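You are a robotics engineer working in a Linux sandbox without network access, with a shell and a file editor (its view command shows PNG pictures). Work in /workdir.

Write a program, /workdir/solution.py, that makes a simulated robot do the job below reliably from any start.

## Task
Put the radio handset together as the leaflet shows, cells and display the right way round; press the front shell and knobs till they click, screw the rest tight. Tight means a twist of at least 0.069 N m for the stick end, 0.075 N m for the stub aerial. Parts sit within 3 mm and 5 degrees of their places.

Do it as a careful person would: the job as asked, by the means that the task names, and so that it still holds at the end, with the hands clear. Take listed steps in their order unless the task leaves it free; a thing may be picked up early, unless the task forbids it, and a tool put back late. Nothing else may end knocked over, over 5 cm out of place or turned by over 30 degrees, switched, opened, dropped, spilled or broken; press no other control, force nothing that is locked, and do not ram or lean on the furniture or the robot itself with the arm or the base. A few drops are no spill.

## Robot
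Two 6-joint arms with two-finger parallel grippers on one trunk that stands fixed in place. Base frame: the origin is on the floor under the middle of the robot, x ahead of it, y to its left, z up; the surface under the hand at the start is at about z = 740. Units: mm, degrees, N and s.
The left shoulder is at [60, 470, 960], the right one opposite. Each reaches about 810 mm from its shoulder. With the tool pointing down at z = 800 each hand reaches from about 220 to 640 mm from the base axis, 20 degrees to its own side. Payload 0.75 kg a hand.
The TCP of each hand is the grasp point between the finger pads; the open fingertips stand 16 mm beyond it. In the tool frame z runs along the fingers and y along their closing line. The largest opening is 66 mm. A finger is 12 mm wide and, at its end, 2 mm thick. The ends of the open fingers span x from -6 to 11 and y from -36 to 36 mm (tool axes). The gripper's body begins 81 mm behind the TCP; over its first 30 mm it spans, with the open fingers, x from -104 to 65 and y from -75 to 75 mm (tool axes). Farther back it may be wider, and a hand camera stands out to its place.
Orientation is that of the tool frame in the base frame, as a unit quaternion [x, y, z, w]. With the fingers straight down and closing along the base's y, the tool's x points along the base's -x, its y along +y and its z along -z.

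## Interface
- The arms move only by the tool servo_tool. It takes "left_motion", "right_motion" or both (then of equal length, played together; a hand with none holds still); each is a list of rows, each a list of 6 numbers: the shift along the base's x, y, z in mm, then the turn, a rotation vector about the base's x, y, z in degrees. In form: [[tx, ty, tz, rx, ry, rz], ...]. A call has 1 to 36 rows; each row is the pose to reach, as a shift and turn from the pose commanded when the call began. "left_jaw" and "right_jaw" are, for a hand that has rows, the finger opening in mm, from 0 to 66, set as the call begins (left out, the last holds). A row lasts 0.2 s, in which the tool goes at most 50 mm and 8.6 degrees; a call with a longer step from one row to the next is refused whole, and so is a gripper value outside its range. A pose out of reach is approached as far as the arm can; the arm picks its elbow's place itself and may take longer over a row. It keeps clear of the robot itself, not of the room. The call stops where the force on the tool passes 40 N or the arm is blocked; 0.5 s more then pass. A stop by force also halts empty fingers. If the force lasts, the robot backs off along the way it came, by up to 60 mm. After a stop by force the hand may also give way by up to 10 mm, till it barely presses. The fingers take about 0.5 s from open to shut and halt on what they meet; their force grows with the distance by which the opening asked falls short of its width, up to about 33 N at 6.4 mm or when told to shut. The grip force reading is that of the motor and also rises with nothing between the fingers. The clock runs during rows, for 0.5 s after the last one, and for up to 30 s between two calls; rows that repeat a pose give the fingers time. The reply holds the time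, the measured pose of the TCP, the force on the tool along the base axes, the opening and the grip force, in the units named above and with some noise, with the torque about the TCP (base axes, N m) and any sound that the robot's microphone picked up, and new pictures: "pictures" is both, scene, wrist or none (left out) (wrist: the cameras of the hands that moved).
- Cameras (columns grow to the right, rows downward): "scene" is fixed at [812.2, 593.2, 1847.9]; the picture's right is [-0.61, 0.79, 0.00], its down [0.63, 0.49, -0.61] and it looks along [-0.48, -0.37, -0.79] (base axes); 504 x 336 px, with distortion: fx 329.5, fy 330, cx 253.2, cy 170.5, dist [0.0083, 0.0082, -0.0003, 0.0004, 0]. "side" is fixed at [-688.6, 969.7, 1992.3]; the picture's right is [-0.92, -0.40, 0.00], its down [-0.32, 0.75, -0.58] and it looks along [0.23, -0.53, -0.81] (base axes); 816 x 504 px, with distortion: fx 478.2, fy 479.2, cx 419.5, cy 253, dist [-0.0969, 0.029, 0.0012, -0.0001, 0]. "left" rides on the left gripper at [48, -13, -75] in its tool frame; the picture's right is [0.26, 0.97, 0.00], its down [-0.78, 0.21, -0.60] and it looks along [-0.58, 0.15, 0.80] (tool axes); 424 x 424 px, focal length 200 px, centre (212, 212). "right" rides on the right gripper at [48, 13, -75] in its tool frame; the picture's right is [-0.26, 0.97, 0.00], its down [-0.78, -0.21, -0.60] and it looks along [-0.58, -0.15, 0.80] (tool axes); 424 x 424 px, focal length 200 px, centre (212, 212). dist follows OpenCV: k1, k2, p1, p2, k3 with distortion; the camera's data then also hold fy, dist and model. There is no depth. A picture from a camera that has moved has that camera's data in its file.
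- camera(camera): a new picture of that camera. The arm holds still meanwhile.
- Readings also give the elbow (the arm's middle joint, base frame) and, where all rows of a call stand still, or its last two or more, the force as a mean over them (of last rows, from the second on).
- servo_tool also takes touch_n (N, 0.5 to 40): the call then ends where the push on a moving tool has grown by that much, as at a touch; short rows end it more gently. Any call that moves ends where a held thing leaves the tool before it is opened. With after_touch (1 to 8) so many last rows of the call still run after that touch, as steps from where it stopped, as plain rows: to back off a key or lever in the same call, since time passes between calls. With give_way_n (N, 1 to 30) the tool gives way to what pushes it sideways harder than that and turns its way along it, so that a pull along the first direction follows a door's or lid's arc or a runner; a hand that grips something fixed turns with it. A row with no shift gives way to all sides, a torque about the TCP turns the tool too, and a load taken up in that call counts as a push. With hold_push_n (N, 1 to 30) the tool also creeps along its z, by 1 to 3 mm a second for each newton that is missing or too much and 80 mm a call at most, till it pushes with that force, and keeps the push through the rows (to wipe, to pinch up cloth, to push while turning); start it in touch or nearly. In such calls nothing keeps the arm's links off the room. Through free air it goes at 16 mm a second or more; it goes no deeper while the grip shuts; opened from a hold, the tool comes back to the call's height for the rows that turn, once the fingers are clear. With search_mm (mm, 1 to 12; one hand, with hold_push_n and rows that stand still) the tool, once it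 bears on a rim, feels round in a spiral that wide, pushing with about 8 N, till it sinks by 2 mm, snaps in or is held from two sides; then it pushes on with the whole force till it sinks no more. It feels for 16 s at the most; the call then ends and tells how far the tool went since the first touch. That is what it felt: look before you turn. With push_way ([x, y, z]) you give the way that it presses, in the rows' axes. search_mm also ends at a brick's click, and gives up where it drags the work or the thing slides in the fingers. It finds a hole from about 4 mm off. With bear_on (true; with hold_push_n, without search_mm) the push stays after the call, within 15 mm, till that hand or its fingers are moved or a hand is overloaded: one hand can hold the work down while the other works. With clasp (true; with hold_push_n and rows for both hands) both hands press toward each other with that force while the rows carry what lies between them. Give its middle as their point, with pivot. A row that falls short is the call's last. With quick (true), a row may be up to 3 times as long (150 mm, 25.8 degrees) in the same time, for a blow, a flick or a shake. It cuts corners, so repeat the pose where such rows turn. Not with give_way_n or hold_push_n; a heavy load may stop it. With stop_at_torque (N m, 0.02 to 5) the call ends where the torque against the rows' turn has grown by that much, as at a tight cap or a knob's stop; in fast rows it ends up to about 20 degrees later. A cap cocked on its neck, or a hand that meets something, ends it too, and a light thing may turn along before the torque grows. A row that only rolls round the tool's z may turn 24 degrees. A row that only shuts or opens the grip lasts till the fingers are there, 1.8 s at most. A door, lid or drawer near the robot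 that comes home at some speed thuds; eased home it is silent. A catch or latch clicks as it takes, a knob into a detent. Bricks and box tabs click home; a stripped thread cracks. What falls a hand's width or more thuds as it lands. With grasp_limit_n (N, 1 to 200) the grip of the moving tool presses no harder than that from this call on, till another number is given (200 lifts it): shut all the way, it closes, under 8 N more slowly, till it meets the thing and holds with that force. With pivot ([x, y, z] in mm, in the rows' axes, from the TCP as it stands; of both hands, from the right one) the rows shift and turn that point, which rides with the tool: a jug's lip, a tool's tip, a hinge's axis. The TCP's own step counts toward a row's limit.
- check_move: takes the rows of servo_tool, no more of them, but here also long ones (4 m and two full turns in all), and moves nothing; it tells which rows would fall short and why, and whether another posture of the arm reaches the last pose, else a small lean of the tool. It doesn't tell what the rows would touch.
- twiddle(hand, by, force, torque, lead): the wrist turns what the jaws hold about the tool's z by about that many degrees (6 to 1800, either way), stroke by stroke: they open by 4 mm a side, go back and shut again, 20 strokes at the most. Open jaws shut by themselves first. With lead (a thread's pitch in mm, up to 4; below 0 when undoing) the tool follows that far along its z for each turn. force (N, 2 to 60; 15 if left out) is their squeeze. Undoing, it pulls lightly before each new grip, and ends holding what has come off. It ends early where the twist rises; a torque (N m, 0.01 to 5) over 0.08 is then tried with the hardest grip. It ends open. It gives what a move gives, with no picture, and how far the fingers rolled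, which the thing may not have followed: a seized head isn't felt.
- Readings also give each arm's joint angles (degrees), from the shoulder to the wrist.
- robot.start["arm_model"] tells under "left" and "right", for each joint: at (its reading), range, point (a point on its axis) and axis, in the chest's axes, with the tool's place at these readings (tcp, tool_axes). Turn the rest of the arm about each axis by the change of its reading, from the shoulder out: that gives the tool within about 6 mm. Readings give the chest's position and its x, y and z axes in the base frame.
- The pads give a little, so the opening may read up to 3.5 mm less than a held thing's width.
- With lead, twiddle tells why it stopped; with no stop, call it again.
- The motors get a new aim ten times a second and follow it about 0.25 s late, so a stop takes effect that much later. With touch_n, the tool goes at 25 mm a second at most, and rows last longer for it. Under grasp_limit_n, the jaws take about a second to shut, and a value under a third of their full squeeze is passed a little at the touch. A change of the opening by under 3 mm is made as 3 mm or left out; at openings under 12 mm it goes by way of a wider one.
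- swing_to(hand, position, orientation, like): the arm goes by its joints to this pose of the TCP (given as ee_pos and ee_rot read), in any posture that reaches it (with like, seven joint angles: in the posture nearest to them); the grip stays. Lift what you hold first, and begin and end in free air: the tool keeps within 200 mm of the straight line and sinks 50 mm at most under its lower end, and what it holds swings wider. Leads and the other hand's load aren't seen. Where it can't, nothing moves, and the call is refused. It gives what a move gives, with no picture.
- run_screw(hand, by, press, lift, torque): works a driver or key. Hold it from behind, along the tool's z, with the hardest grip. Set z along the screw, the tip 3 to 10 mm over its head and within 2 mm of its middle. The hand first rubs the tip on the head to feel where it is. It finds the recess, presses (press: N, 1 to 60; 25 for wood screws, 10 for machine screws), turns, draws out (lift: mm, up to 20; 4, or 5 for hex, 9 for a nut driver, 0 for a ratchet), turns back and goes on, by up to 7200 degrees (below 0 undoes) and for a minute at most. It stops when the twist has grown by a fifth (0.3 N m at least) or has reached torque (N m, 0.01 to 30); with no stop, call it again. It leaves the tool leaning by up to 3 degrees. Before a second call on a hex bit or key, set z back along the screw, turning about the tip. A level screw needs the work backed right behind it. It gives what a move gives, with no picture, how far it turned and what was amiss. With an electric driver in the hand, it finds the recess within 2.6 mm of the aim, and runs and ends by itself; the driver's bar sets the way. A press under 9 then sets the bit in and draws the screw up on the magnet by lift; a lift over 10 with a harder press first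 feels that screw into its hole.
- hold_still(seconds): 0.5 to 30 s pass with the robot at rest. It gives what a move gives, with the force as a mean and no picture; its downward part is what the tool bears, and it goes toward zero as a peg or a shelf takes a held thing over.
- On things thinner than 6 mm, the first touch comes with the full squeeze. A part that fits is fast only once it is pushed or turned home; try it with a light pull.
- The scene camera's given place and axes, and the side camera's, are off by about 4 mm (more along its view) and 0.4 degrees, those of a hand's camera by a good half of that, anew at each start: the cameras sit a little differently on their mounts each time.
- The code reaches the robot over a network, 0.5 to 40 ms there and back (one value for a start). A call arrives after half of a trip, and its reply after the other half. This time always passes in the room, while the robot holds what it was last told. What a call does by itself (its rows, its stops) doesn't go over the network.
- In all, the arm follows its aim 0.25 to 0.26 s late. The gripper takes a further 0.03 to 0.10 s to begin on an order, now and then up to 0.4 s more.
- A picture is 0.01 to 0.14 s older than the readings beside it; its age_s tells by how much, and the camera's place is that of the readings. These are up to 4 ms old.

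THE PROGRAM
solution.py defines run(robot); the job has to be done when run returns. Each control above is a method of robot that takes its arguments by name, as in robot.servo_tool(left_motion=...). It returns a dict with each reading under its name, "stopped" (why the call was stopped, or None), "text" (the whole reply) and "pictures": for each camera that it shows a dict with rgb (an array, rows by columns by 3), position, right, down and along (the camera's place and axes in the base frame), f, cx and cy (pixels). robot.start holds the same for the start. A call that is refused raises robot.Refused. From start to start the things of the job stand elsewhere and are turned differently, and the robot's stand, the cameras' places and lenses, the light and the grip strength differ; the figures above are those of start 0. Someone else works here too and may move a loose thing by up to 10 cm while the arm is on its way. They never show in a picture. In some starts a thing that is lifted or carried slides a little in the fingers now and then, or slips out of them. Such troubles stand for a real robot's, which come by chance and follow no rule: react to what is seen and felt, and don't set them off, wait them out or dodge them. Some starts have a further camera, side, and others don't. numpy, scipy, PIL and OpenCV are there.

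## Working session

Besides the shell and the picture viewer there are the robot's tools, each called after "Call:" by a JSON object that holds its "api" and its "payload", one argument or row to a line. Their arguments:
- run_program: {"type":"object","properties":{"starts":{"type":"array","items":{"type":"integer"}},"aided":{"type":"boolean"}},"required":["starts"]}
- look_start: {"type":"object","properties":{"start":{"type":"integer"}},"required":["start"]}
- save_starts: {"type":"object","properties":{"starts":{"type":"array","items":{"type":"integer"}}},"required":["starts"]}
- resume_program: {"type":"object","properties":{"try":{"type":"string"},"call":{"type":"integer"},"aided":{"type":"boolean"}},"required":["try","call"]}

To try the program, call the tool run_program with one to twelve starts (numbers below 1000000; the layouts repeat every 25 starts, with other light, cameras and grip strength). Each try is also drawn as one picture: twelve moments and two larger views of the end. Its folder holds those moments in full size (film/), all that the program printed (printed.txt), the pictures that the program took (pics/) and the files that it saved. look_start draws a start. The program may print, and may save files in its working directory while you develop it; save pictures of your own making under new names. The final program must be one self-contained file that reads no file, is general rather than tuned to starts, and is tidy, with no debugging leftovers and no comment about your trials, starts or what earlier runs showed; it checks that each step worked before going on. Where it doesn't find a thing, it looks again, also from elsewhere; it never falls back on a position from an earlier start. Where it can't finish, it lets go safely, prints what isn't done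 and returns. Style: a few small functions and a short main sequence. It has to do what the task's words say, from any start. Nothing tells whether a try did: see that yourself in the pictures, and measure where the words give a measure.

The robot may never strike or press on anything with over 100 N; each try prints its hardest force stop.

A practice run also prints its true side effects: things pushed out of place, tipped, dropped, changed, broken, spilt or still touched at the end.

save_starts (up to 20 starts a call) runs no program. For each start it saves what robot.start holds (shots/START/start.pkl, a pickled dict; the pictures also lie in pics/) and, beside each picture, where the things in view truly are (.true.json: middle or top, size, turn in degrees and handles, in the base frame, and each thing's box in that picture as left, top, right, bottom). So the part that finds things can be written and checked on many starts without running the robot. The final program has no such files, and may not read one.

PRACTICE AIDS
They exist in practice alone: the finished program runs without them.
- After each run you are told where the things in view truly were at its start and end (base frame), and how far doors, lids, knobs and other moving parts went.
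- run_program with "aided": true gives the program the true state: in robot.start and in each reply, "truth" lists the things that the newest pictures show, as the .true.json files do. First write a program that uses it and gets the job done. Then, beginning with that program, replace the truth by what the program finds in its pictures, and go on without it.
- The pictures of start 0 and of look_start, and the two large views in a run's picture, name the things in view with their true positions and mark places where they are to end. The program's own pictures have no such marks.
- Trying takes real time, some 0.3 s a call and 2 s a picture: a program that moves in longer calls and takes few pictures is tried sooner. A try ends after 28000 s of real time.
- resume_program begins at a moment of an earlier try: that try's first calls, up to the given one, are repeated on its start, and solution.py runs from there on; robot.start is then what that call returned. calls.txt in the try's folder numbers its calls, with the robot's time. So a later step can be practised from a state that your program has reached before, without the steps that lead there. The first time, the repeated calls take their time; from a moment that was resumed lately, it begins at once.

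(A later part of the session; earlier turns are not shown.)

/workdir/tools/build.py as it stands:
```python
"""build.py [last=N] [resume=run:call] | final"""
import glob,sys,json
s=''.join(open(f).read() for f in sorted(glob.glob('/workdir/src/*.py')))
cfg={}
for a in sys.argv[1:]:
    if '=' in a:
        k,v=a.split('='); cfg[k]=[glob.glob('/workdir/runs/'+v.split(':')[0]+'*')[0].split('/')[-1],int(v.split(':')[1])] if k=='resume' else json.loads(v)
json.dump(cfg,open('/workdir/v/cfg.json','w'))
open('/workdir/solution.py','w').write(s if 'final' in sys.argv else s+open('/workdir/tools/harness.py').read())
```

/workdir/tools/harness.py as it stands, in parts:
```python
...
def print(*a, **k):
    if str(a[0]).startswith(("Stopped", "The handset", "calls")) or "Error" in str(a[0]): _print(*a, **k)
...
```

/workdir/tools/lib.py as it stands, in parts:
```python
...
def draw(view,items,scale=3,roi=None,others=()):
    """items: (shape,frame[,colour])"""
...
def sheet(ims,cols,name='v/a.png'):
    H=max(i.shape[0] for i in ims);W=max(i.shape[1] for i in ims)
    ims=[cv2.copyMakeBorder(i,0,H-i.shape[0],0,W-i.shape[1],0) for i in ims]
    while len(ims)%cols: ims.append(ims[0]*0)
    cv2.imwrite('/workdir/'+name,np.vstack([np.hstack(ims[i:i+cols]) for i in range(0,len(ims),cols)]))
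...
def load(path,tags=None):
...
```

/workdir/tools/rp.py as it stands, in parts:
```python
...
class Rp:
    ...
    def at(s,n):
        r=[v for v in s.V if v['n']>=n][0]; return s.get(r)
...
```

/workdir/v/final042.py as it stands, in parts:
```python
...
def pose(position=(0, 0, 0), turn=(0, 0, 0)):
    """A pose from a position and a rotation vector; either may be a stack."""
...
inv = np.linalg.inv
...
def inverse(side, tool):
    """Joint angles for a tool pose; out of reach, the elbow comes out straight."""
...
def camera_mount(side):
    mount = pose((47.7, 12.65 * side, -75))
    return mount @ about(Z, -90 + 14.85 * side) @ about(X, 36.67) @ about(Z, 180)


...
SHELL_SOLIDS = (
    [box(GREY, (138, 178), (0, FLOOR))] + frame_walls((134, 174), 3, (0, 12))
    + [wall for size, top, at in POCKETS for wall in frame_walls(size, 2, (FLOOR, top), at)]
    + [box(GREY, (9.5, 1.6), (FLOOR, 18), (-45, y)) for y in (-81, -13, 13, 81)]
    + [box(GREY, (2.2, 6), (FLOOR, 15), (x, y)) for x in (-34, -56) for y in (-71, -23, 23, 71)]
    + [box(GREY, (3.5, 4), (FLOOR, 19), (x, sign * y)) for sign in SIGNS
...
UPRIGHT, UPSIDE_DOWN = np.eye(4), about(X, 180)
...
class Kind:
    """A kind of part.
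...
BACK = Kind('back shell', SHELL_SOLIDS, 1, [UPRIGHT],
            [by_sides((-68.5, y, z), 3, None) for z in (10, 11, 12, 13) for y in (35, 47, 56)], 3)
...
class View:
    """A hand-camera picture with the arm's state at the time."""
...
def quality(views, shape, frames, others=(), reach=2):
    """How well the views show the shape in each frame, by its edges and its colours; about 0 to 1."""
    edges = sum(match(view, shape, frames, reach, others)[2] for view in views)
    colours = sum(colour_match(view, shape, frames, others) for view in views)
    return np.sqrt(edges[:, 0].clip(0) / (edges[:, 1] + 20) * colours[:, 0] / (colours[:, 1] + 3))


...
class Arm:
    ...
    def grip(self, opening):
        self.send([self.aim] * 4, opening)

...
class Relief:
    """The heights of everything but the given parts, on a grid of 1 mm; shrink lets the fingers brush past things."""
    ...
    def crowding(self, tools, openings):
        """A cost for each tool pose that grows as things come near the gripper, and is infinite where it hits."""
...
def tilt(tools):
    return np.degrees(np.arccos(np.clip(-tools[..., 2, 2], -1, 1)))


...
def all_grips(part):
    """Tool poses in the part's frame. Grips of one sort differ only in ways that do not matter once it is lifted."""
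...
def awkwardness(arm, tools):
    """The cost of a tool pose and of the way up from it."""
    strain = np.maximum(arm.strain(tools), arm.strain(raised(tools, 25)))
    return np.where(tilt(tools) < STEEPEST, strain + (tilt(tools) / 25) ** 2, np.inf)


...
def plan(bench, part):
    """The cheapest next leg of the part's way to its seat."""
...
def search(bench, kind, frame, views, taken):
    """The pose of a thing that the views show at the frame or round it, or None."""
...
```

View /workdir/v/a.png

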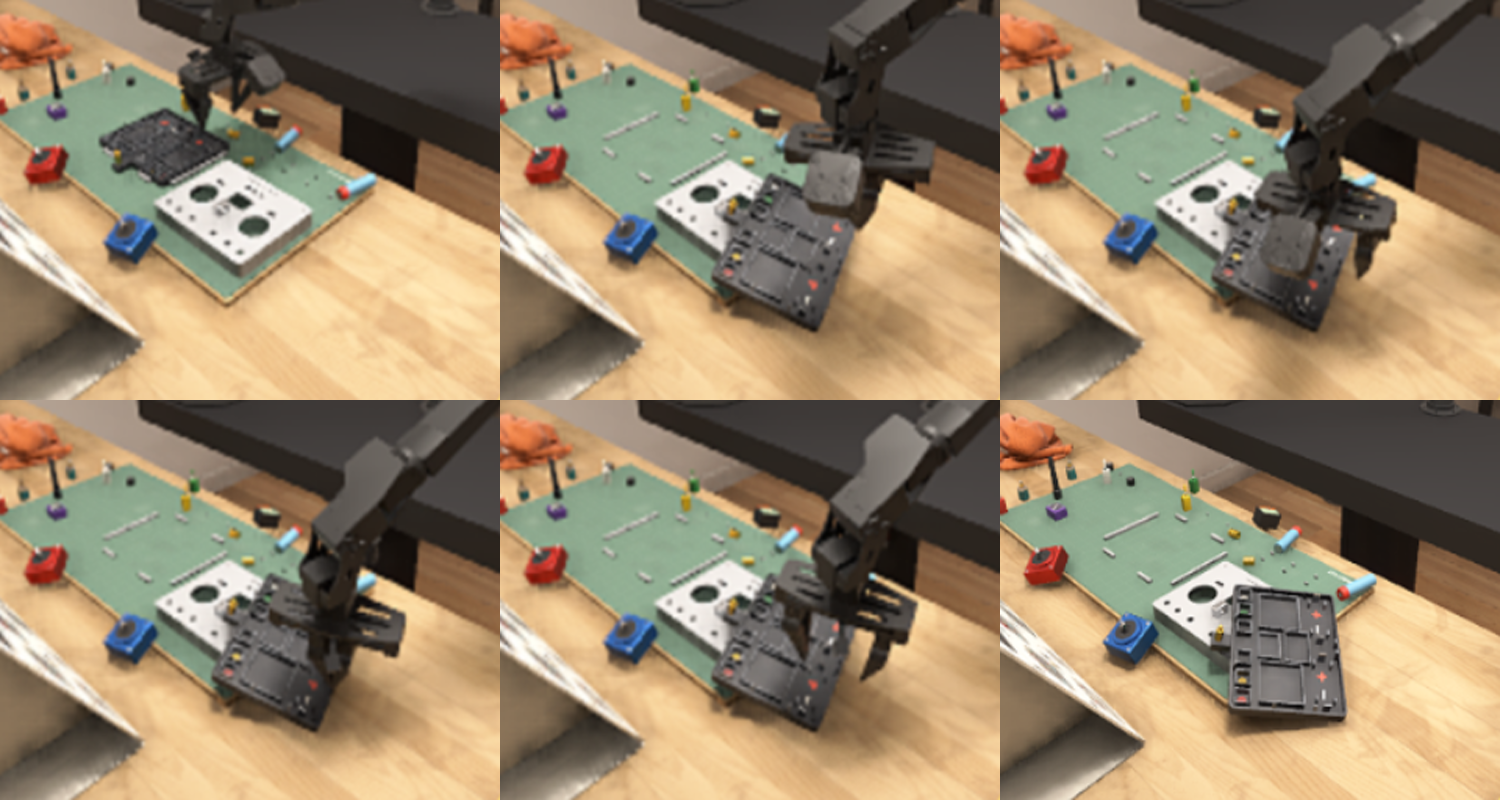

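View /workdir/v/b.png

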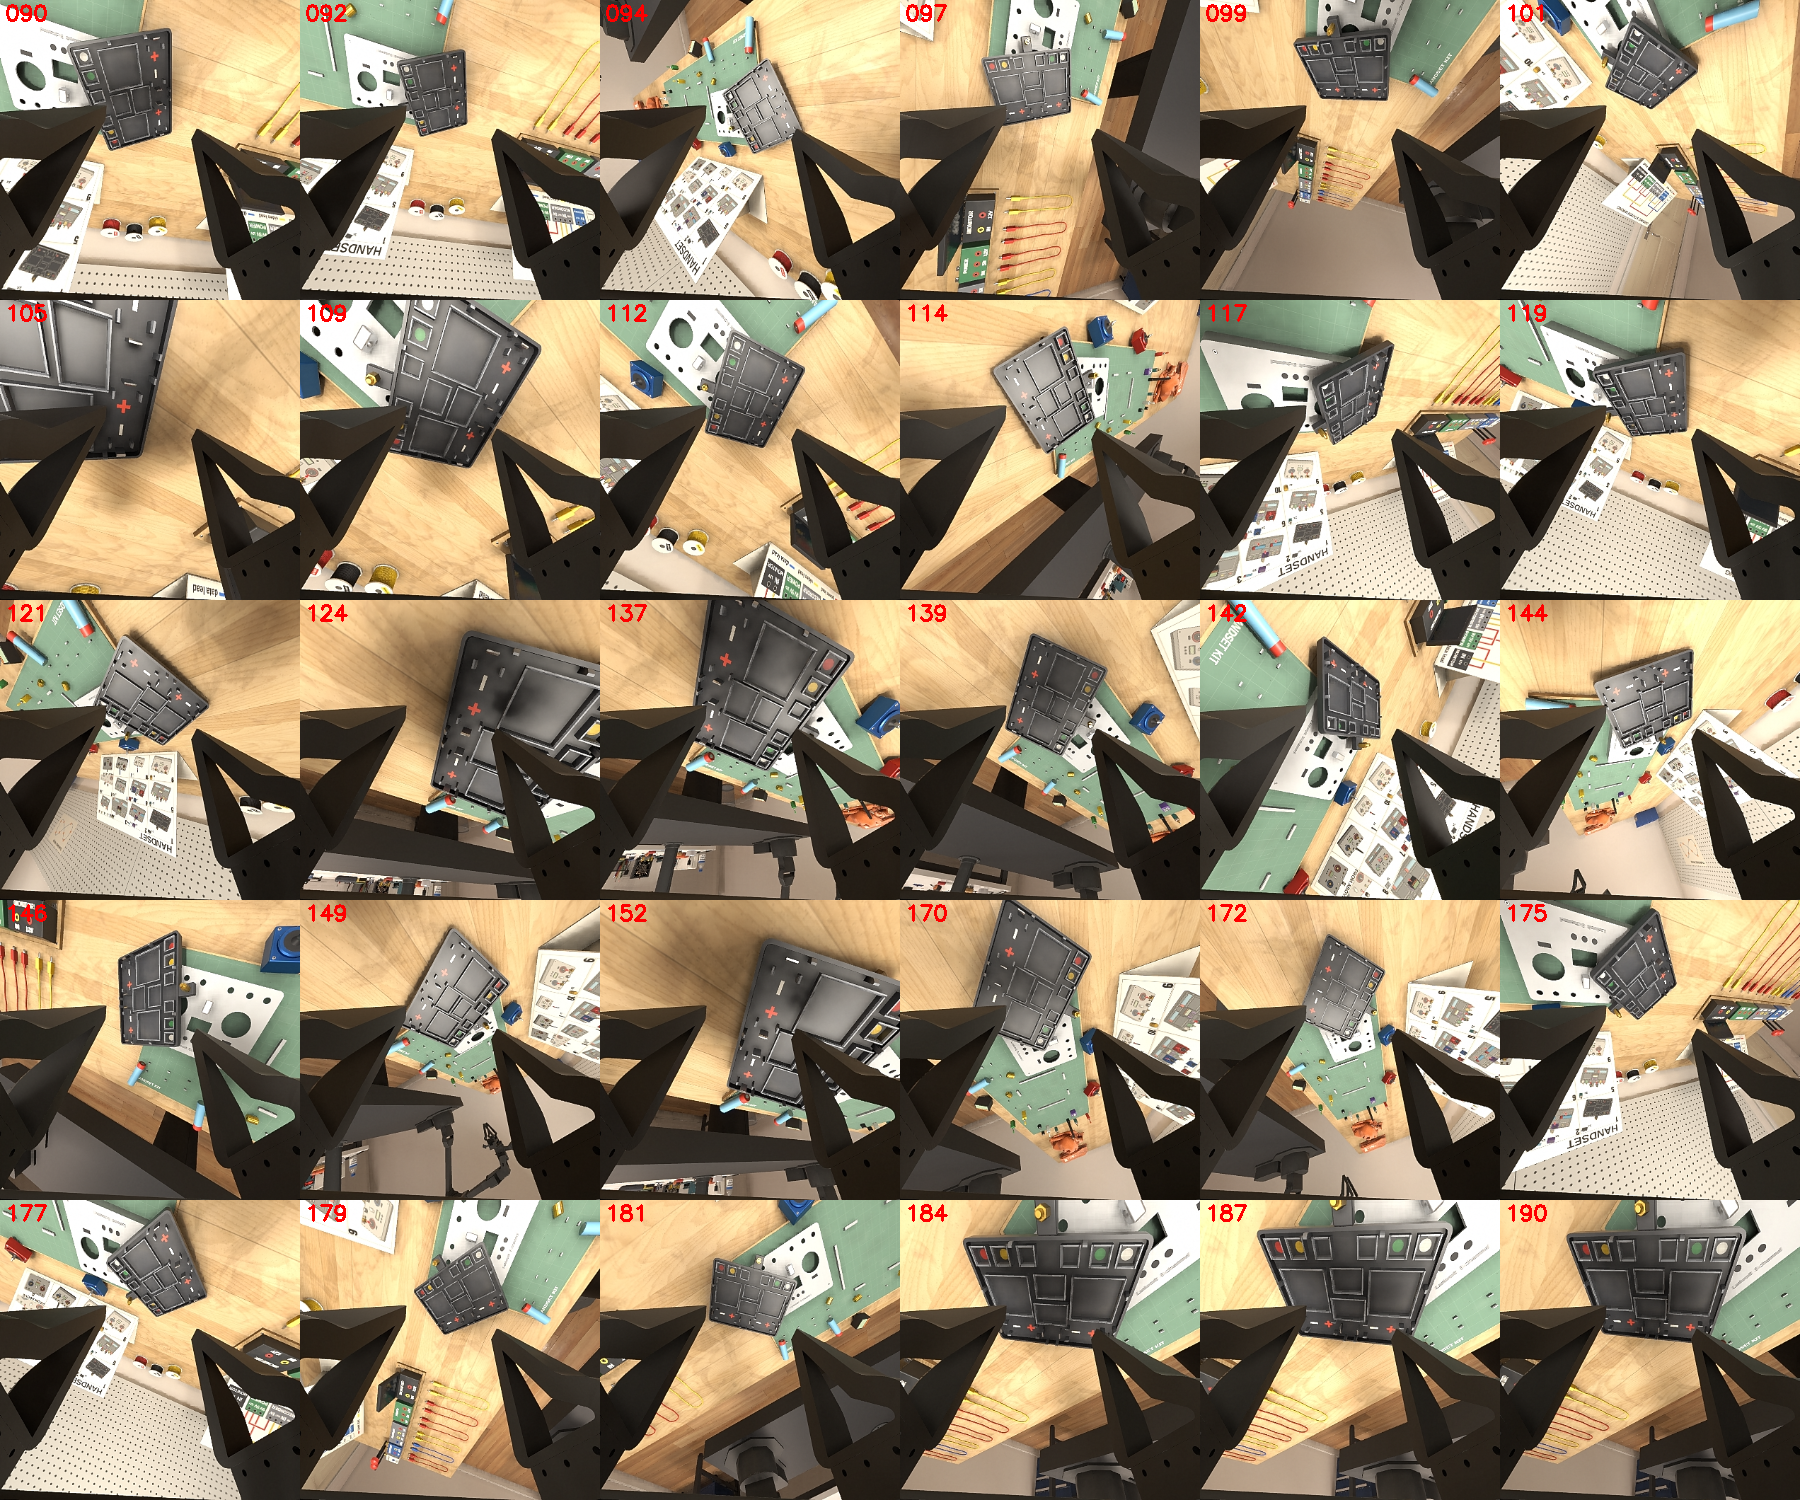

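```bash
cd /workdir && cat tools/harness.py tools/hooks.py tools/rp.py tools/s.sh
```

```text
# ================================================================ DEV HARNESS
import os, pickle, sys, time, traceback, json, copyreg
np.set_printoptions(linewidth=200, suppress=True, precision=1)
CFG = json.load(open('/workdir/v/cfg.json'))
KINDS = {k.name: k for k in CLEAREST_FIRST + [BACK]}
LOG = open('log.txt', 'w'); DEV = dict(n=0, views=[], calls=[], stack=[], part=None, t0=time.time())
_print = print
def print(*a, **k):
    if str(a[0]).startswith(("Stopped", "The handset", "calls")) or "Error" in str(a[0]): _print(*a, **k)
def say(*a): _print(f"[{DEV['n']}]", *a, file=LOG, flush=True)
class Rec:
    def __init__(s, r): s.r = r; s.start = r.start; s.Refused = r.Refused
    def __getattr__(s, n):
        def f(**k):
            x = getattr(s.r, n)(**k); DEV['n'] += 1
            DEV['calls'].append((DEV['n'], n, '/'.join(DEV['stack']), k, {q: y for q, y in x.items() if q not in ('pictures',)}))
            if x.get('truth'): DEV['truth'] = x['truth']
            if x.get('stopped'): say('   STOP', x['stopped'][:150])
            for q in x:
                if 'sound' in q or 'hear' in q: say('   SOUND', q, x[q])
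            return x
        return f
def state(b):
    return dict(arms=[{k: v for k, v in vars(a).items() if k not in ('robot', 'reply', 'other')} for a in b.arms],
                parts=[{k: (tuple(v._replace(arm=None)) if k == 'leg' and v else v) for k, v in vars(p).items() if k not in ('kind', 'seat', 'entry', 'fixing', 'torque', 'travel')} for p in [b.shell] + b.parts], mat=b.mat)
def restore(b, s):
    for a, d in zip(b.arms, s['arms']): vars(a).update(d)
    for p, d in zip([b.shell] + b.parts, s['parts']):
        vars(p).update(d)
        if p.leg: p.leg = Leg(*p.leg)._replace(arm=b.left)
        if 'fast' not in d: p.fast = p.seated and p.fixing != SET
    b.mat = s['mat']
def brief(f): return f"{f[:3,3]} tilt {np.degrees(np.arccos(np.clip(f[2,2],-1,1))):.0f}"
def versus(part, frame):
    key = {'front shell': 'front', 'potentiometer': 'potent', 'stick end': 'stick end', 'back shell': 'back', 'radio module': 'radio'}.get(part.kind.name, part.kind.name.split()[-1])
    c = part.kind.shape.corners; cen = apply(frame, ((c.max(0) + c.min(0)) / 2)[None])[0]
    ts = [t for t in DEV.get('truth', []) if key in t['name'] and 'centre' in t]
    if not ts: return ''
    t = min(ts, key=lambda t: norm(cen - t['centre'])); return f"truth err {cen - t['centre']} tilt {t['tilt']} yaw {t['yaw']}"
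def hook(name, before=None, after=None):
    f = globals()[name]
    def g(*a, **k):
        DEV['stack'].append(name)
        try:
            if before: before(*a, **k)
            r = f(*a, **k)
            if after: after(r, *a, **k)
            return r
        except Mishap as e:
            if not getattr(e, 'told', 0): e.told = 1; say('MISHAP', '/'.join(DEV['stack']), e)
            raise
        finally: DEV['stack'].pop()
    globals()[name] = g
_look = Arm.look
def look(a, *r, **k):
    v = _look(a, *r, **k); b = DEV['bench']
    DEV['views'].append(dict(n=DEV['n'], tag='/'.join(DEV['stack']), arm=a.name, joints=v.joints, opening=v.opening, shade=v.shade, png=cv2.imencode('.png', v.rgb)[1],
        part=([b.shell] + b.parts).index(DEV['part']) if DEV['part'] else -1, state=pickle.loads(pickle.dumps(state(b))), truth=DEV.get('truth'), held=a.held))
    return v
Arm.look = look
_move = Arm.move
def move(a, target, *r, **k):
    try: _move(a, target, *r, **k)
    finally: say('    move', DEV['stack'][-1:], step_between(target, a.tool), 'F', a.reply[a.name + '_contact_force'], 'w', a.opening)
Arm.move = move
class Done(Exception): pass
def checkpoint(b, part):
    DEV['part'] = part; i = ([b.shell] + b.parts).index(part)
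    os.makedirs('ck', exist_ok=True); pickle.dump(state(b), open(f"ck/{DEV['n']}.pkl", 'wb'))
    if DEV.get('bd') is not b.backdrop: DEV['bd'] = b.backdrop; np.savez_compressed('ck/backdrop', b.backdrop)
    say(f"== part {i} {part.kind.name} real {time.time() - DEV['t0']:.0f}s cpu {time.process_time():.0f}s")
    if i > CFG.get('last', 99): raise Done
exec(open('/workdir/tools/hooks.py').read())
_run, _init = run, Bench.__init__
def init(b, robot):
    _init(b, robot); DEV['bench'] = b
    if CFG.get('resume'):
        d, n = CFG['resume']; restore(b, pickle.load(open(f'/workdir/runs/{d}/ck/{n}.pkl', 'rb'))); DEV['n'] = n
        b.backdrop = np.load(f'/workdir/runs/{d}/ck/backdrop.npz')['arr_0']
        for name in ('survey', 'get_bearings', 'take_stock'):
            def once(*a, name=name, f=globals()[name]): globals()[name] = f
            globals()[name] = once
Bench.__init__ = init
def run(robot):
    try: _run(Rec(robot))
    except Done: pass
    except Exception: say(traceback.format_exc()); print(traceback.format_exc().strip().split("\n")[-1][:150])
    pickle.dump((DEV['views'], DEV['calls']), open('rec.pkl', 'wb'))
    say('END'); print(f"calls {DEV['n']} real {time.time() - DEV['t0']:.0f}s cpu {time.process_time():.0f}s")
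for n_ in ('survey','get_bearings','look_around','travel','put_down','check_hole','insert','sinks_in','let_go','approach','straddle','take_hold','lift','check_seat','free_hands','seek_handset','press_home','screw_home','hover','park'): hook(n_)
hook('take_stock', after=lambda r,b,v: say('stock', b.mat[:3,3], [p.kind.name for p in b.parts if p.frame is None]))
hook('move_on', before=checkpoint); hook('fasten', before=checkpoint); hook('recover', before=checkpoint)
hook('seek', before=lambda b,p: say('SEEK'), after=lambda r,b,p: say('  found', brief(p.frame), p.seated, versus(p,p.frame)))
hook('plan', after=lambda L,b,p: say(f' plan {L.arm.name} cost {L.cost:.1f} final {L.final} w {L.width} open {L.opening} tilt {tilt(p.frame@L.grip):.0f}/{tilt(L.target@L.grip):.0f} from', brief(p.frame), 'to', brief(L.target)))
hook('track', after=lambda r,b,p,v: say('  track', brief(r), 'moved', step_between(p.frame,r), 'q %.2f'%quality([v],p.kind.shape,r[None],nearby(b.things(p),r[:3,3],80))[0], versus(p,r)))
def _hb(b,*a): DEV['before']=b.shell.frame
hook('track_handset', before=_hb, after=lambda r,b,*a: say('  handset moved', step_between(DEV['before'],b.shell.frame)))
hook('track_in_hand', after=lambda r,p,v,h: say('  in hand moved', step_between(h,r)))
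hook('touch_stud', after=lambda r,a,h,e: say('  EXCESS %.1f'%r))
hook('sinks_in', after=lambda r,p,a,h: say('  sinks', r, step_between(h,a.tool)))
hook('shows_seated', after=lambda r,b,p,v: say('  shows seated', r, versus(p,p.frame)))
hook('tighten', after=lambda r,a,t: say('  tighten', r, a.twist, versus(DEV['part'],DEV['part'].frame)))
_bd,_roll=Arm.bear_down,Arm.roll
def bear_down(a,t,f):
    try: _bd(a,t,f)
    finally: say('    press',f,step_between(t,a.tool)[:3],a.tool[:3,3],a.reply[a.name+'_contact_force'])
def roll(a,t,**k):
    try: _roll(a,t,**k)
    finally: say('    roll %.0f'%t,a.tool[:3,3],'T',a.twist,versus(DEV['part'],DEV['part'].frame))
Arm.bear_down,Arm.roll=bear_down,roll
hook('look_over', after=lambda r,b,ps: say('INSPECT doubts', [p.kind.name for p in ps if p.in_doubt]))
hook('seat_votes', after=lambda r,b,ps,v: say('  votes', r))
hook('look_at_seat')
_fr=Arm.feel_round
def feel_round(a,w):
    t=a.tool
    try: return _fr(a,w)
    finally: say('    FEEL', step_between(t,a.tool), a.reply[a.name+'_contact_force'], str(a.reply['stopped'])[28:120])
Arm.feel_round=feel_round
from lib import *
class Rp:
    def __init__(s,run):
        s.dir=[d for d in sorted(glob.glob(f'/workdir/runs/{run}*'))][0] if '_' not in run else '/workdir/runs/'+run
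        s.V,s.calls=pickle.load(open(s.dir+'/rec.pkl','rb'))
    def at(s,n):
        r=[v for v in s.V if v['n']>=n][0]; return s.get(r)
    def get(s,r):
        b=Bench.__new__(Bench); b.arms=b.right,b.left=[Arm.__new__(Arm) for _ in 'ab']; b.shell,b.parts=Part(BACK,UPRIGHT,0),leaflet(); st=r['state']
        for a,d in zip(b.arms,st['arms']): vars(a).update(d)
        for p,d in zip([b.shell]+b.parts,st['parts']): vars(p).update(d)
        b.mat=st['mat']; b.doubted=[]
        for p in b.parts: p.leg=p.leg and Leg(*p.leg)._replace(arm=b.left)
        if not hasattr(s,'bd'): f=s.dir+'/ck/backdrop.npz'; s.bd=np.load(f)['arr_0'] if os.path.exists(f) else None
        b.backdrop=s.bd
        if s.bd is not None and b.mat is not None:
            if not hasattr(s,'cl'): mark_clutter(b); s.cl=b.clutter
            b.clutter=s.cl
        v=View(b.arms[r['arm']=='left'],cv2.imdecode(r['png'],1),r.get('shade',.8)); v.n=r['n']; v.tag=r['tag']; v.held=r['held']; v.truth=r['truth']
        return b,([b.shell]+b.parts)[r['part']],v
    def all(s,tag=''):
        for r in s.V:
            if tag in r['tag'] and r['part']>=0: yield s.get(r)
def crop(v,p,items,r=60,scale=3): return label(draw(v,items,scale,roi_of(v,p,r)),v.n)
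awk -v a=$2 -v b=$3 '{n=substr($1,2)+0} n>=a && n<=b' /workdir/runs/${1/_/_start}/log.txt | grep -vE "${5:-^$}" | sed "s/  */ /g; s/move \['\([a-z_]*\)'\]/\1/" | cut -c1-${4:-130}
```

```bash
cd /workdir && python tools/build.py last=0 && cat v/cfg.json
```

```text
{"last": 0}
```

Call:
{"api": "run_program", "payload": {
  "starts": [533],
  "aided": true
}}

```text
start 533: the program ran to its end; ended at 189 s after 103 calls; force stops 0; side effects: none; picture: runs/043_start533/film.png
truly, at the start (base frame, mm): handset cell middle [339.0, 192.0, 763.0], turned -12.0 degrees; handset cell middle [315.0, 28.0, 763.0], turned -166.0 degrees; radio module middle [529.0, -349.0, 763.0], turned 90.0 degrees; display unit middle [285.0, -54.0, 760.0], turned -21.0 degrees; toggle switch middle [591.0, -435.0, 778.0], turned -174.0 degrees; toggle switch middle [356.0, -193.0, 778.0], turned -107.0 degrees; toggle switch middle [287.0, -258.0, 764.0], turned -76.0 degrees; toggle switch middle [396.0, -397.0, 778.0], turned -27.0 degrees; potentiometer middle [422.0, -494.0, 760.0], turned 94.0 degrees; stick gimbal middle [626.0, -204.0, 775.0], turned 130.0 degrees; potentiometer middle [530.0, -481.0, 760.0], turned -72.0 degrees; stick gimbal middle [631.0, 35.0, 773.0], turned 13.0 degrees; trim knob middle [369.0, -354.0, 761.0], turned 55.0 degrees; stick end middle [362.0, -56.0, 761.0], turned -171.0 degrees; trim knob middle [361.0, -444.0, 761.0], turned 75.0 degrees; stick end middle [400.0, 23.0, 761.0], turned -137.0 degrees
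truly, at the end (base frame, mm): handset cell middle [339.0, 192.0, 763.0], turned -12.0 degrees; handset cell middle [315.0, 28.0, 763.0], turned -166.0 degrees; radio module middle [529.0, -349.0, 763.0], turned 90.0 degrees; display unit middle [284.0, -54.0, 760.0], turned -21.0 degrees; toggle switch middle [591.0, -435.0, 778.0], turned -174.0 degrees; toggle switch middle [356.0, -193.0, 778.0], turned -107.0 degrees; toggle switch middle [287.0, -258.0, 764.0], turned -76.0 degrees; toggle switch middle [396.0, -397.0, 778.0], turned -27.0 degrees; potentiometer middle [422.0, -494.0, 760.0], turned 94.0 degrees; stick gimbal middle [627.0, -204.0, 775.0], turned 130.0 degrees; potentiometer middle [530.0, -481.0, 760.0], turned -72.0 degrees; stick gimbal middle [632.0, 35.0, 773.0], turned 12.0 degrees; trim knob middle [369.0, -354.0, 761.0], turned 55.0 degrees; stick end middle [361.0, -56.0, 761.0], turned -171.0 degrees; trim knob middle [361.0, -444.0, 761.0], turned 75.0 degrees; stick end middle [399.0, 22.0, 761.0], turned -137.0 degrees
calls 103 real 173s cpu 52s
```

```bash
cd /workdir && bash tools/s.sh 043_533 0 200 170
```

```text
[60] stock [ 453.6 -120.7 754. ] []
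[60] == part 0 back shell real 65s cpu 24s
[60] plan left cost 3.4 final True w 3.0 open 13.0 tilt 10/10 from [ 453.6 -120.7 754. ] tilt 0 to [413.6 369.3 740. ] tilt 0
[62] track [ 453.5 -121.4 753.5] tilt 0 moved [-0.1 -0.7 -0.5 -0.1 -0.2 -0.1] q 0.90 
[64] straddle [ 0.1 0.4 1. -0.4 -0.2 0.2] F [-4.9, 6.8, 1.3] w 13.0
[65] straddle [-0.4 0.3 1.6 -0. -0.1 -0.3] F [-4.5, 7.0, 1.3] w 13.0
[67] lift [-0.1 0.3 -3.4 -0. 0.3 -0.1] F [-0.6, 0.1, -3.8] w 2.2
[68] lift [ 0.7 -0. -0.6 -0. 0. 0. ] F [5.1, -7.9, -3.3] w 2.2
[69] lift [ 0.6 -0.1 1. 0.1 0.2 -0. ] F [-0.3, 0.6, -3.1] w 2.2
[70] STOP stopped in row 14 (left hand): the held thing left the tool; the commanded pose is now the measured one
[70] MISHAP move_on/put_down/travel stopped in row 14 (left hand): the held thing left the tool; the commanded pose is now the measured one
[70] == part 0 back shell real 103s cpu 28s
[73] let_go [ 0.8 -0.7 -2.5 -0.1 -0. -0.1] F [0.0, 0.1, -2.0] w 8.1
[74] let_go [-0.2 0.2 -3.2 0. 0.1 -0.2] F [0.1, -0.4, -2.2] w 8.1
[76] MISHAP recover/seek_handset/track_handset the handset is not where it was
[86] == part 0 back shell real 138s cpu 46s
[86] plan left cost 1.2 final True w 3.0 open 13.0 tilt 8/0 from [503.1 21.8 774.7] tilt 8 to [403.6 369.3 740. ] tilt 0
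[89] track [503. 20.9 775.5] tilt 10 moved [-0.1 -0.9 0.8 1.3 0.1 -1.6] q 0.83 
[91] straddle [-0.9 1.2 -1.2 0. -0.1 0.2] F [-6.3, 5.9, 0.5] w 13.0
[92] straddle [-1.6 1.9 -1.7 0.6 0.4 -0.3] F [-3.3, 4.1, 5.1] w 12.7
[93] straddle [ 0.6 -0.8 1.6 -0.2 -0.3 0.1] F [1.9, -1.8, -1.7] w 13.0
[95] lift [ 1. -1.3 3.7 -0.2 -0.2 0.2] F [4.4, -5.5, -1.3] w 2.2
[96] lift [ 0.2 -0.9 1. -0.1 -0.1 0.1] F [-0.8, 0.5, -4.0] w 2.2
[98] put_down [-3. 1. -2.2 0.2 0.9 0.1] F [-0.8, -1.3, 1.2] w 2.2
[100] let_go [ 3.7 -0.2 -0. 0. -0.1 -0.2] F [-0.4, -0.2, -2.8] w 13.3
[101] let_go [ 3.5 -0.9 0.5 -0.2 -0.4 -0.1] F [-0.2, -0.3, -3.5] w 13.3
[103] handset moved [-1. 0.2 0.1 0.1 0.1 0.1]
[103] == part 12 blue gimbal real 173s cpu 52s
[103] END
```

```bash
cd /workdir && cat tools/lib.py; cat runs/042_start533/pics/184_left.json; grep -l "left the tool" runs/0[34]*/printed.txt | wc -l; grep -h "left the tool" runs/0[34]*/printed.txt runs/0[234]*/log.txt | cut -c1-150 | grep -v STOP | head -40
```

```text
import os; os.environ['OPENBLAS_NUM_THREADS']='1'
import glob,pickle,sys,time
exec(compile(''.join(open(f).read() for f in sorted(glob.glob('/workdir/src/*.py'))),'/workdir/v/all.py','exec'))
open('/workdir/v/all.py','w').write(''.join(open(f).read() for f in sorted(glob.glob('/workdir/src/*.py'))))
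np.set_printoptions(linewidth=220,suppress=True,precision=2)
def draw(view,items,scale=3,roi=None,others=()):
    """items: (shape,frame[,colour])"""
    im=view.rgb[...,::-1]; x0,y0,x1,y1=roi if roi is not None else (0,0,424,424)
    M=np.array([[scale,0,(-x0+.5)*scale-.5],[0,scale,(-y0+.5)*scale-.5]])
    im=cv2.warpAffine(np.ascontiguousarray(im),M,(int((x1-x0)*scale),int((y1-y0)*scale)),flags=cv2.INTER_CUBIC)
    for it in items:
        which,index,border,origin,lever,tangent,middle=outline(view,it[0],it[1][None],others) if it[0] is not FINGER else fo(view,it[1])
        for u in view.pixels(origin+lever)[0]@M[:,:2].T+M[:,2]:
            if abs(u).max()<1e4: cv2.circle(im,tuple((u*16).astype(int)),10,it[2] if len(it)>2 else (255,255,0),-1,cv2.LINE_AA,4)
    return im
def fo(view,f):
    p=apply(f,FINGER.points); return 0,0,0,p,p*0,0,0
def roi_of(view,p,r):
    u,d=view.pixels(np.array(p,float)); return (u[0]-r,u[1]-r,u[0]+r,u[1]+r)
def sheet(ims,cols,name='v/a.png'):
    H=max(i.shape[0] for i in ims);W=max(i.shape[1] for i in ims)
    ims=[cv2.copyMakeBorder(i,0,H-i.shape[0],0,W-i.shape[1],0) for i in ims]
    while len(ims)%cols: ims.append(ims[0]*0)
    cv2.imwrite('/workdir/'+name,np.vstack([np.hstack(ims[i:i+cols]) for i in range(0,len(ims),cols)]))
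def label(im,t): cv2.putText(im,str(t),(2,12),0,.45,(0,255,255),1); return im
class Stub:
    def __init__(s,start): s.start=start
def load(path,tags=None):
    L=pickle.load(open('/workdir/runs/'+path+'/log.pkl','rb')); T=None
    if isinstance(L,tuple): L,T=L
    first=[r for r in L if 'left_ee_pos' in r][0]
    arms=[Arm(Stub(first),h) for h in('right','left')]; V=[]
    for i,r in enumerate(L):
        if r.get('pictures') and 'hand' in r and 'left_ee_pos' in r and r['hand'] in r['pictures']:
            a=arms[r['hand']=='left']; a.read(r); v=View(a,r['pictures'][r['hand']]['rgb']); v.tag=r.get('tag',''); v.i=i; v.truth=r.get('truth'); V.append(v)
    if T is None:
        T=[]
        for r in L:
            for t in r.get('truth') or []:
                if 'centre' in t and not any(u['name']==t['name'] and norm(np.subtract(u['centre'],t['centre']))<5 for u in T): T.append(t)
    return arms,V,T
def setup(arms,V):
    S=[v for v in V if v.tag=='survey']
    for a in arms: balance_white(a,S)
    for v in S: v.develop()
    mat=find_mat(S); mat=pose((np.round((mat[0,3]-10)/50)*50+10,np.round((mat[1,3]-30)/50)*50+30,754))
    for a in arms:
        calibrate(a,[v for v in S if v.arm is a],mat,(70,50,35,24,16,10,6,4,3,2,2,2))
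        if len(V)>len(S): calibrate(a,[v for v in V if v.arm is a and v.tag in('survey','back') and not v.develop()],mat,(3,2,2,2))
    for v in V: v.develop()
    return mat
def section(B,frame,axis,span,us,zs,s=12,shape=None,gain=1,gamma=.8):
    """edges running along axis (0:x,1:y) over span; picture of (other axis, z)"""
    U=np.arange(*us,2/s); Zs=np.arange(zs[1],zs[0],-2/s); acc=0;ws=0
    G=np.dstack(np.meshgrid(U,Zs))
    for v in B:
        t=cv2.GaussianBlur(tones(v.rgb),(0,0),.4); gx=cv2.Sobel(t,-1,1,0)/8; gy=cv2.Sobel(t,-1,0,1)/8; a=0;m=0;ls=np.linspace(*span,7)
        for l in ls:
            P=np.zeros(G.shape[:2]+(3,)); P[...,axis]=l; P[...,1-axis]=G[...,0]; P[...,2]=G[...,1]
            Pw=apply(frame,P.reshape(-1,3)).reshape(P.shape); u,d=v.pixels(Pw); n=unit(v.pixels(Pw+frame[:3,axis])[0]-u)[...,::-1]*(1,-1); u=u.astype(np.float32)
            a=a+(cv2.remap(gx,u,None,1)*n[...,:1]+cv2.remap(gy,u,None,1)*n[...,1:])/7
            m=m+cv2.resize(v.shows(Pw[::10,::10],margin=2).astype(np.float32),P.shape[1::-1])/7
        w=(m>.99)*np.minimum(1,100/d)**3; acc=acc+np.tanh(norm(a)*6)*w; ws=ws+w
    e=acc/(ws+.3); im=(np.clip(e/np.percentile(e,99.8)*gain,0,1)**1.6*255).astype(np.uint8); im=cv2.applyColorMap(cv2.resize(im,None,fx=2,fy=2),cv2.COLORMAP_INFERNO)
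    for u in range(int(np.ceil(us[0]/5)*5),int(us[1]),5): x=int((u-us[0])*s); cv2.line(im,(x,0),(x,6),(255,255,0)); cv2.putText(im,str(u),(x-8,18),0,.38,(255,255,0),1)
    for z in range(int(np.ceil(zs[0]/5)*5),int(zs[1]),5): y=int((zs[1]-z)*s); cv2.putText(im,str(z),(0,y+4),0,.38,(255,255,0),1); im[y,::6]=(255,255,0)
    return im
def cal23():
    arms,V,T=load('012_start23'); mat,E=pickle.load(open('/workdir/v/cal23.pkl','rb'))
    for a,e in zip(arms,E): a.errors=e; balance_white(a,[v for v in V if v.tag=='survey'])
    for v in V: v.develop()
    return arms,V,T,mat

def calibrated(name):
    arms,V,T=load(name); f='/workdir/runs/'+name+'/cal.pkl'
    if os.path.exists(f):
        mat,E=pickle.load(open(f,'rb'))
        for a,(e,w) in zip(arms,E): a.errors,a.white_balance=e,w
        for v in V: v.develop()
    else: mat=setup(arms,V); pickle.dump((mat,[(a.errors,a.white_balance) for a in arms]),open(f,'wb'))
    return arms,V,T,mat
ALL=[f'011_start{s}' for s in range(100,112)]
def more23(arms):
    L=pickle.load(open('/workdir/runs/008_start23/log.pkl','rb')); L=L[0] if isinstance(L,tuple) else L; V=[]
    for r in L:
        for h,p in (r.get('pictures') or {}).items():
            if h in('left','right') and 'left_ee_pos' in r:
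                a=arms[h=='left']; a.read(r); v=View(a,p['rgb']); v.tag=r.get('tag',''); V.append(v)
    return V
def ortho(v,frame,xs,ys,z,s=5):
    G=np.dstack(np.meshgrid(np.arange(xs[0],xs[1],1/s),np.arange(ys[1],ys[0],-1/s))); P=apply(frame,np.dstack([G,G[...,:1]*0+z]).reshape(-1,3)).reshape(G.shape[:2]+(3,))
    im=cv2.remap(np.ascontiguousarray(v.rgb[...,::-1]),v.pixels(P)[0].astype(np.float32),None,cv2.INTER_CUBIC)
    for x in range(int(np.ceil(xs[0]/10)*10),int(xs[1]),10): u=int((x-xs[0])*s); im[::10,u]=(255,0,255); cv2.putText(im,str(x),(u-8,10),0,.35,(255,0,255))
    for y in range(int(np.ceil(ys[0]/10)*10),int(ys[1]),10): u=int((ys[1]-y)*s); im[u,::10]=(255,0,255); cv2.putText(im,str(y),(0,u+4),0,.35,(255,0,255))
    return im
{"position": [551.3, 164.4, 961.2], "right": [-0.7216, -0.6918, -0.0265], "down": [-0.5904, 0.5949, 0.5454], "along": [-0.3615, 0.4093, -0.8378], "f": 200.4, "cx": 212.0, "cy": 212.0, "age_s": 0.046}6
cell: stopped in row 6 (left hand): the held thing left the tool; the commanded pose is now the measured one
cell: stopped in row 6 (left hand): the held thing left the tool; the commanded pose is now the measured one
green toggle: stopped in row 30 (left hand): the held thing left the tool; the commanded pose is now the measured one
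blue gimbal: stopped in row 7 (left hand): the held thing left the tool; the commanded pose is now the measured one
back shell: stopped in row 7 (left hand): the held thing left the tool
cell: stopped in row 4 (left hand): the held thing left the tool
potentiometer: stopped in row 31 (left hand): the held thing left the tool
back shell: stopped in row 23 (left hand): the held thing left the tool
back shell: stopped in row 12 (left hand): the held thing left the tool
[127] MISHAP move_on/insert/travel stopped in row 6 (left hand): the held thing left the tool; the commanded pose is now the measured one
[97] MISHAP move_on/insert/travel stopped in row 6 (left hand): the held thing left the tool; the commanded pose is now the measured one
[409] MISHAP move_on/insert/travel stopped in row 30 (left hand): the held thing left the tool; the commanded pose is now the measured one
[861] MISHAP move_on/insert/travel stopped in row 7 (left hand): the held thing left the tool; the commanded pose is now the measured one
[424] MISHAP move_on/put_down/travel stopped in row 7 (left hand): the held thing left the tool; the commanded pose is now the measured one
[822] MISHAP recover/free_hands/travel stopped in row 19 (left hand): the held thing left the tool; the commanded pose is now the measured one
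[102] MISHAP move_on/lift stopped in row 5 (left hand): the held thing left the tool; the commanded pose is now the measured one
[80] MISHAP move_on/put_down/travel stopped in row 9 (left hand): the held thing left the tool; the commanded pose is now the measured one
[129] MISHAP move_on/lift stopped in row 5 (left hand): the held thing left the tool; the commanded pose is now the measured one
[436] MISHAP move_on/insert/travel stopped in row 10 (left hand): the held thing left the tool; the commanded pose is now the measured one
[397] MISHAP move_on/put_down/travel stopped in row 10 (right hand): the held thing left the tool; the commanded pose is now the measured one
[127] MISHAP move_on/insert/travel stopped in row 23 (left hand): the held thing left the tool; the commanded pose is now the measured one
[71] MISHAP move_on/put_down/travel stopped in row 32 (left hand): the held thing left the tool; the commanded pose is now the measured one
[65] MISHAP move_on/put_down/travel stopped in row 11 (left hand): the held thing left the tool; the commanded pose is now the measured one
[218] MISHAP move_on/insert/travel stopped in row 25 (left hand): the held thing left the tool; the commanded pose is now the measured one
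[73] MISHAP move_on/put_down/travel stopped in row 6 (left hand): the held thing left the tool; the commanded pose is now the measured one
[443] MISHAP move_on/insert/travel stopped in row 12 (left hand): the held thing left the tool; the commanded pose is now the measured one
[470] MISHAP move_on/insert/travel stopped in row 11 (left hand): the held thing left the tool; the commanded pose is now the measured one
[125] MISHAP move_on/insert/travel stopped in row 8 (left hand): the held thing left the tool; the commanded pose is now the measured one
[63] MISHAP move_on/put_down/travel stopped in row 13 (left hand): the held thing left the tool; the commanded pose is now the measured one
[158] MISHAP move_on/insert/travel stopped in row 26 (left hand): the held thing left the tool; the commanded pose is now the measured one
[123] MISHAP move_on/insert/travel stopped in row 6 (left hand): the held thing left the tool; the commanded pose is now the measured one
[490] MISHAP move_on/put_down/travel stopped in row 30 (right hand): the held thing left the tool; the commanded pose is now the measured one
[114] MISHAP move_on/insert/travel stopped in row 4 (left hand): the held thing left the tool; the commanded pose is now the measured one
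[499] MISHAP move_on/lift stopped in row 5 (left hand): the held thing left the tool; the commanded pose is now the measured one
[529] MISHAP move_on/insert/travel stopped in row 6 (left hand): the held thing left the tool; the commanded pose is now the measured one
[142] MISHAP move_on/lift stopped in row 5 (left hand): the held thing left the tool; the commanded pose is now the measured one
[483] MISHAP move_on/put_down/travel stopped in row 7 (right hand): the held thing left the tool; the commanded pose is now the measured one
[70] MISHAP move_on/put_down/travel stopped in row 14 (left hand): the held thing left the tool; the commanded pose is now the measured one
```

```bash
cd /workdir && cat > tools/t533.py <<'E'
from rp import *
import json
R=Rp('043_start533'); b,p,v=R.at(62)
def view(n,shade=.3):
    f=f'/workdir/runs/042_start533/pics/{n:03d}_left'; j=json.load(open(f+'.json')); C=np.eye(4); C[:3,:3]=np.array([j['right'],j['down'],j['along']]).T; C[:3,3]=j['position']
    b.left.joints=inverse(-1,C@inv(camera_mount(-1))); b.left.opening=66
    return View(b.left,cv2.imread(f+'.png')[...,::-1],shade)
if __name__=='__main__':
  F={}
  for name,ns in dict(a=(92,94,97,99,101),b=(112,114,117,119,121),c=(139,142,144,146,149),d=(172,175,177,179,181)).items():
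    V=[view(n) for n in ns]; t=time.time()
    K=Kind('handset', SHELL_SOLIDS, 1, [UPRIGHT], [], 5)
    f=search(b,K,pose((470,200,754)),V,[]); F[name]=f
    print(name,f[:3,3],'up',f[:3,2],'x',f[:3,0],quality(V,BACK.shape,f[None]),time.time()-t)
    b.shell.frame=f
    g=all_grips(b.shell); T=f@g.poses; aw=awkwardness(b.left,T); r=Relief(b,b.shell)
    print(' grips',(g.costs<np.inf).sum(),'reach',(aw+g.costs<np.inf).sum(),[int((Relief(b,b.shell,shrink=s).crowding(T,g.openings)+aw+g.costs<np.inf).sum()) for s in (0,3,6)])
    try: L=plan(b,b.shell); print(' plan',L.cost,tilt(f@L.grip),L.grip[:3,3],L.target[:3,3])
    except Mishap as e: print(' ',e)
  pickle.dump(F,open('/workdir/v/f533.pkl','wb'))
  sheet([draw(view(n),[(BACK.shape,F[k])],1.5) for k,n in (('a',105),('b',124),('c',152),('d',184))],2)
E
cd tools && python t533.py
```

```text
a [500.69 208.25 761.07] up [0.08 0.03 1.  ] x [ 0.41 -0.91 -0.01] [0.67] 21.00773286819458
 grips 6912 reach 2096 [1902, 1912, 1918]
 plan 1.0103287684902802 5.159146116810799 [-68.5  38.3  21.8] [403.56 369.29 740.  ]
b [500.07 206.81 759.91] up [0.06 0.05 1.  ] x [ 0.41 -0.91  0.02] [0.65] 83.00122427940369
 grips 6912 reach 2130 [1878, 1892, 1908]
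 plan 0.9982262592718651 4.364942198139008 [-68.5  38.3  21.8] [403.56 369.29 740.  ]
c [499.41 204.35 759.06] up [0.03 0.08 1.  ] x [ 0.43 -0.9   0.06] [0.63] 79.28241658210754
 grips 6912 reach 2088 [1868, 1888, 1902]
 plan 1.0112805486517895 5.216478817703304 [-68.5  38.3  21.8] [413.56 369.29 740.  ]
d [508.39 205.35 759.19] up [-0.06  0.08  0.99] x [ 0.78 -0.62  0.1 ] [0.66] 20.028197288513184
 grips 6912 reach 2496 [1876, 1884, 1896]
 plan 1.0259606581657517 6.032140557196398 [-68.5  38.3  21.8] [403.56 369.29 740.  ]
```

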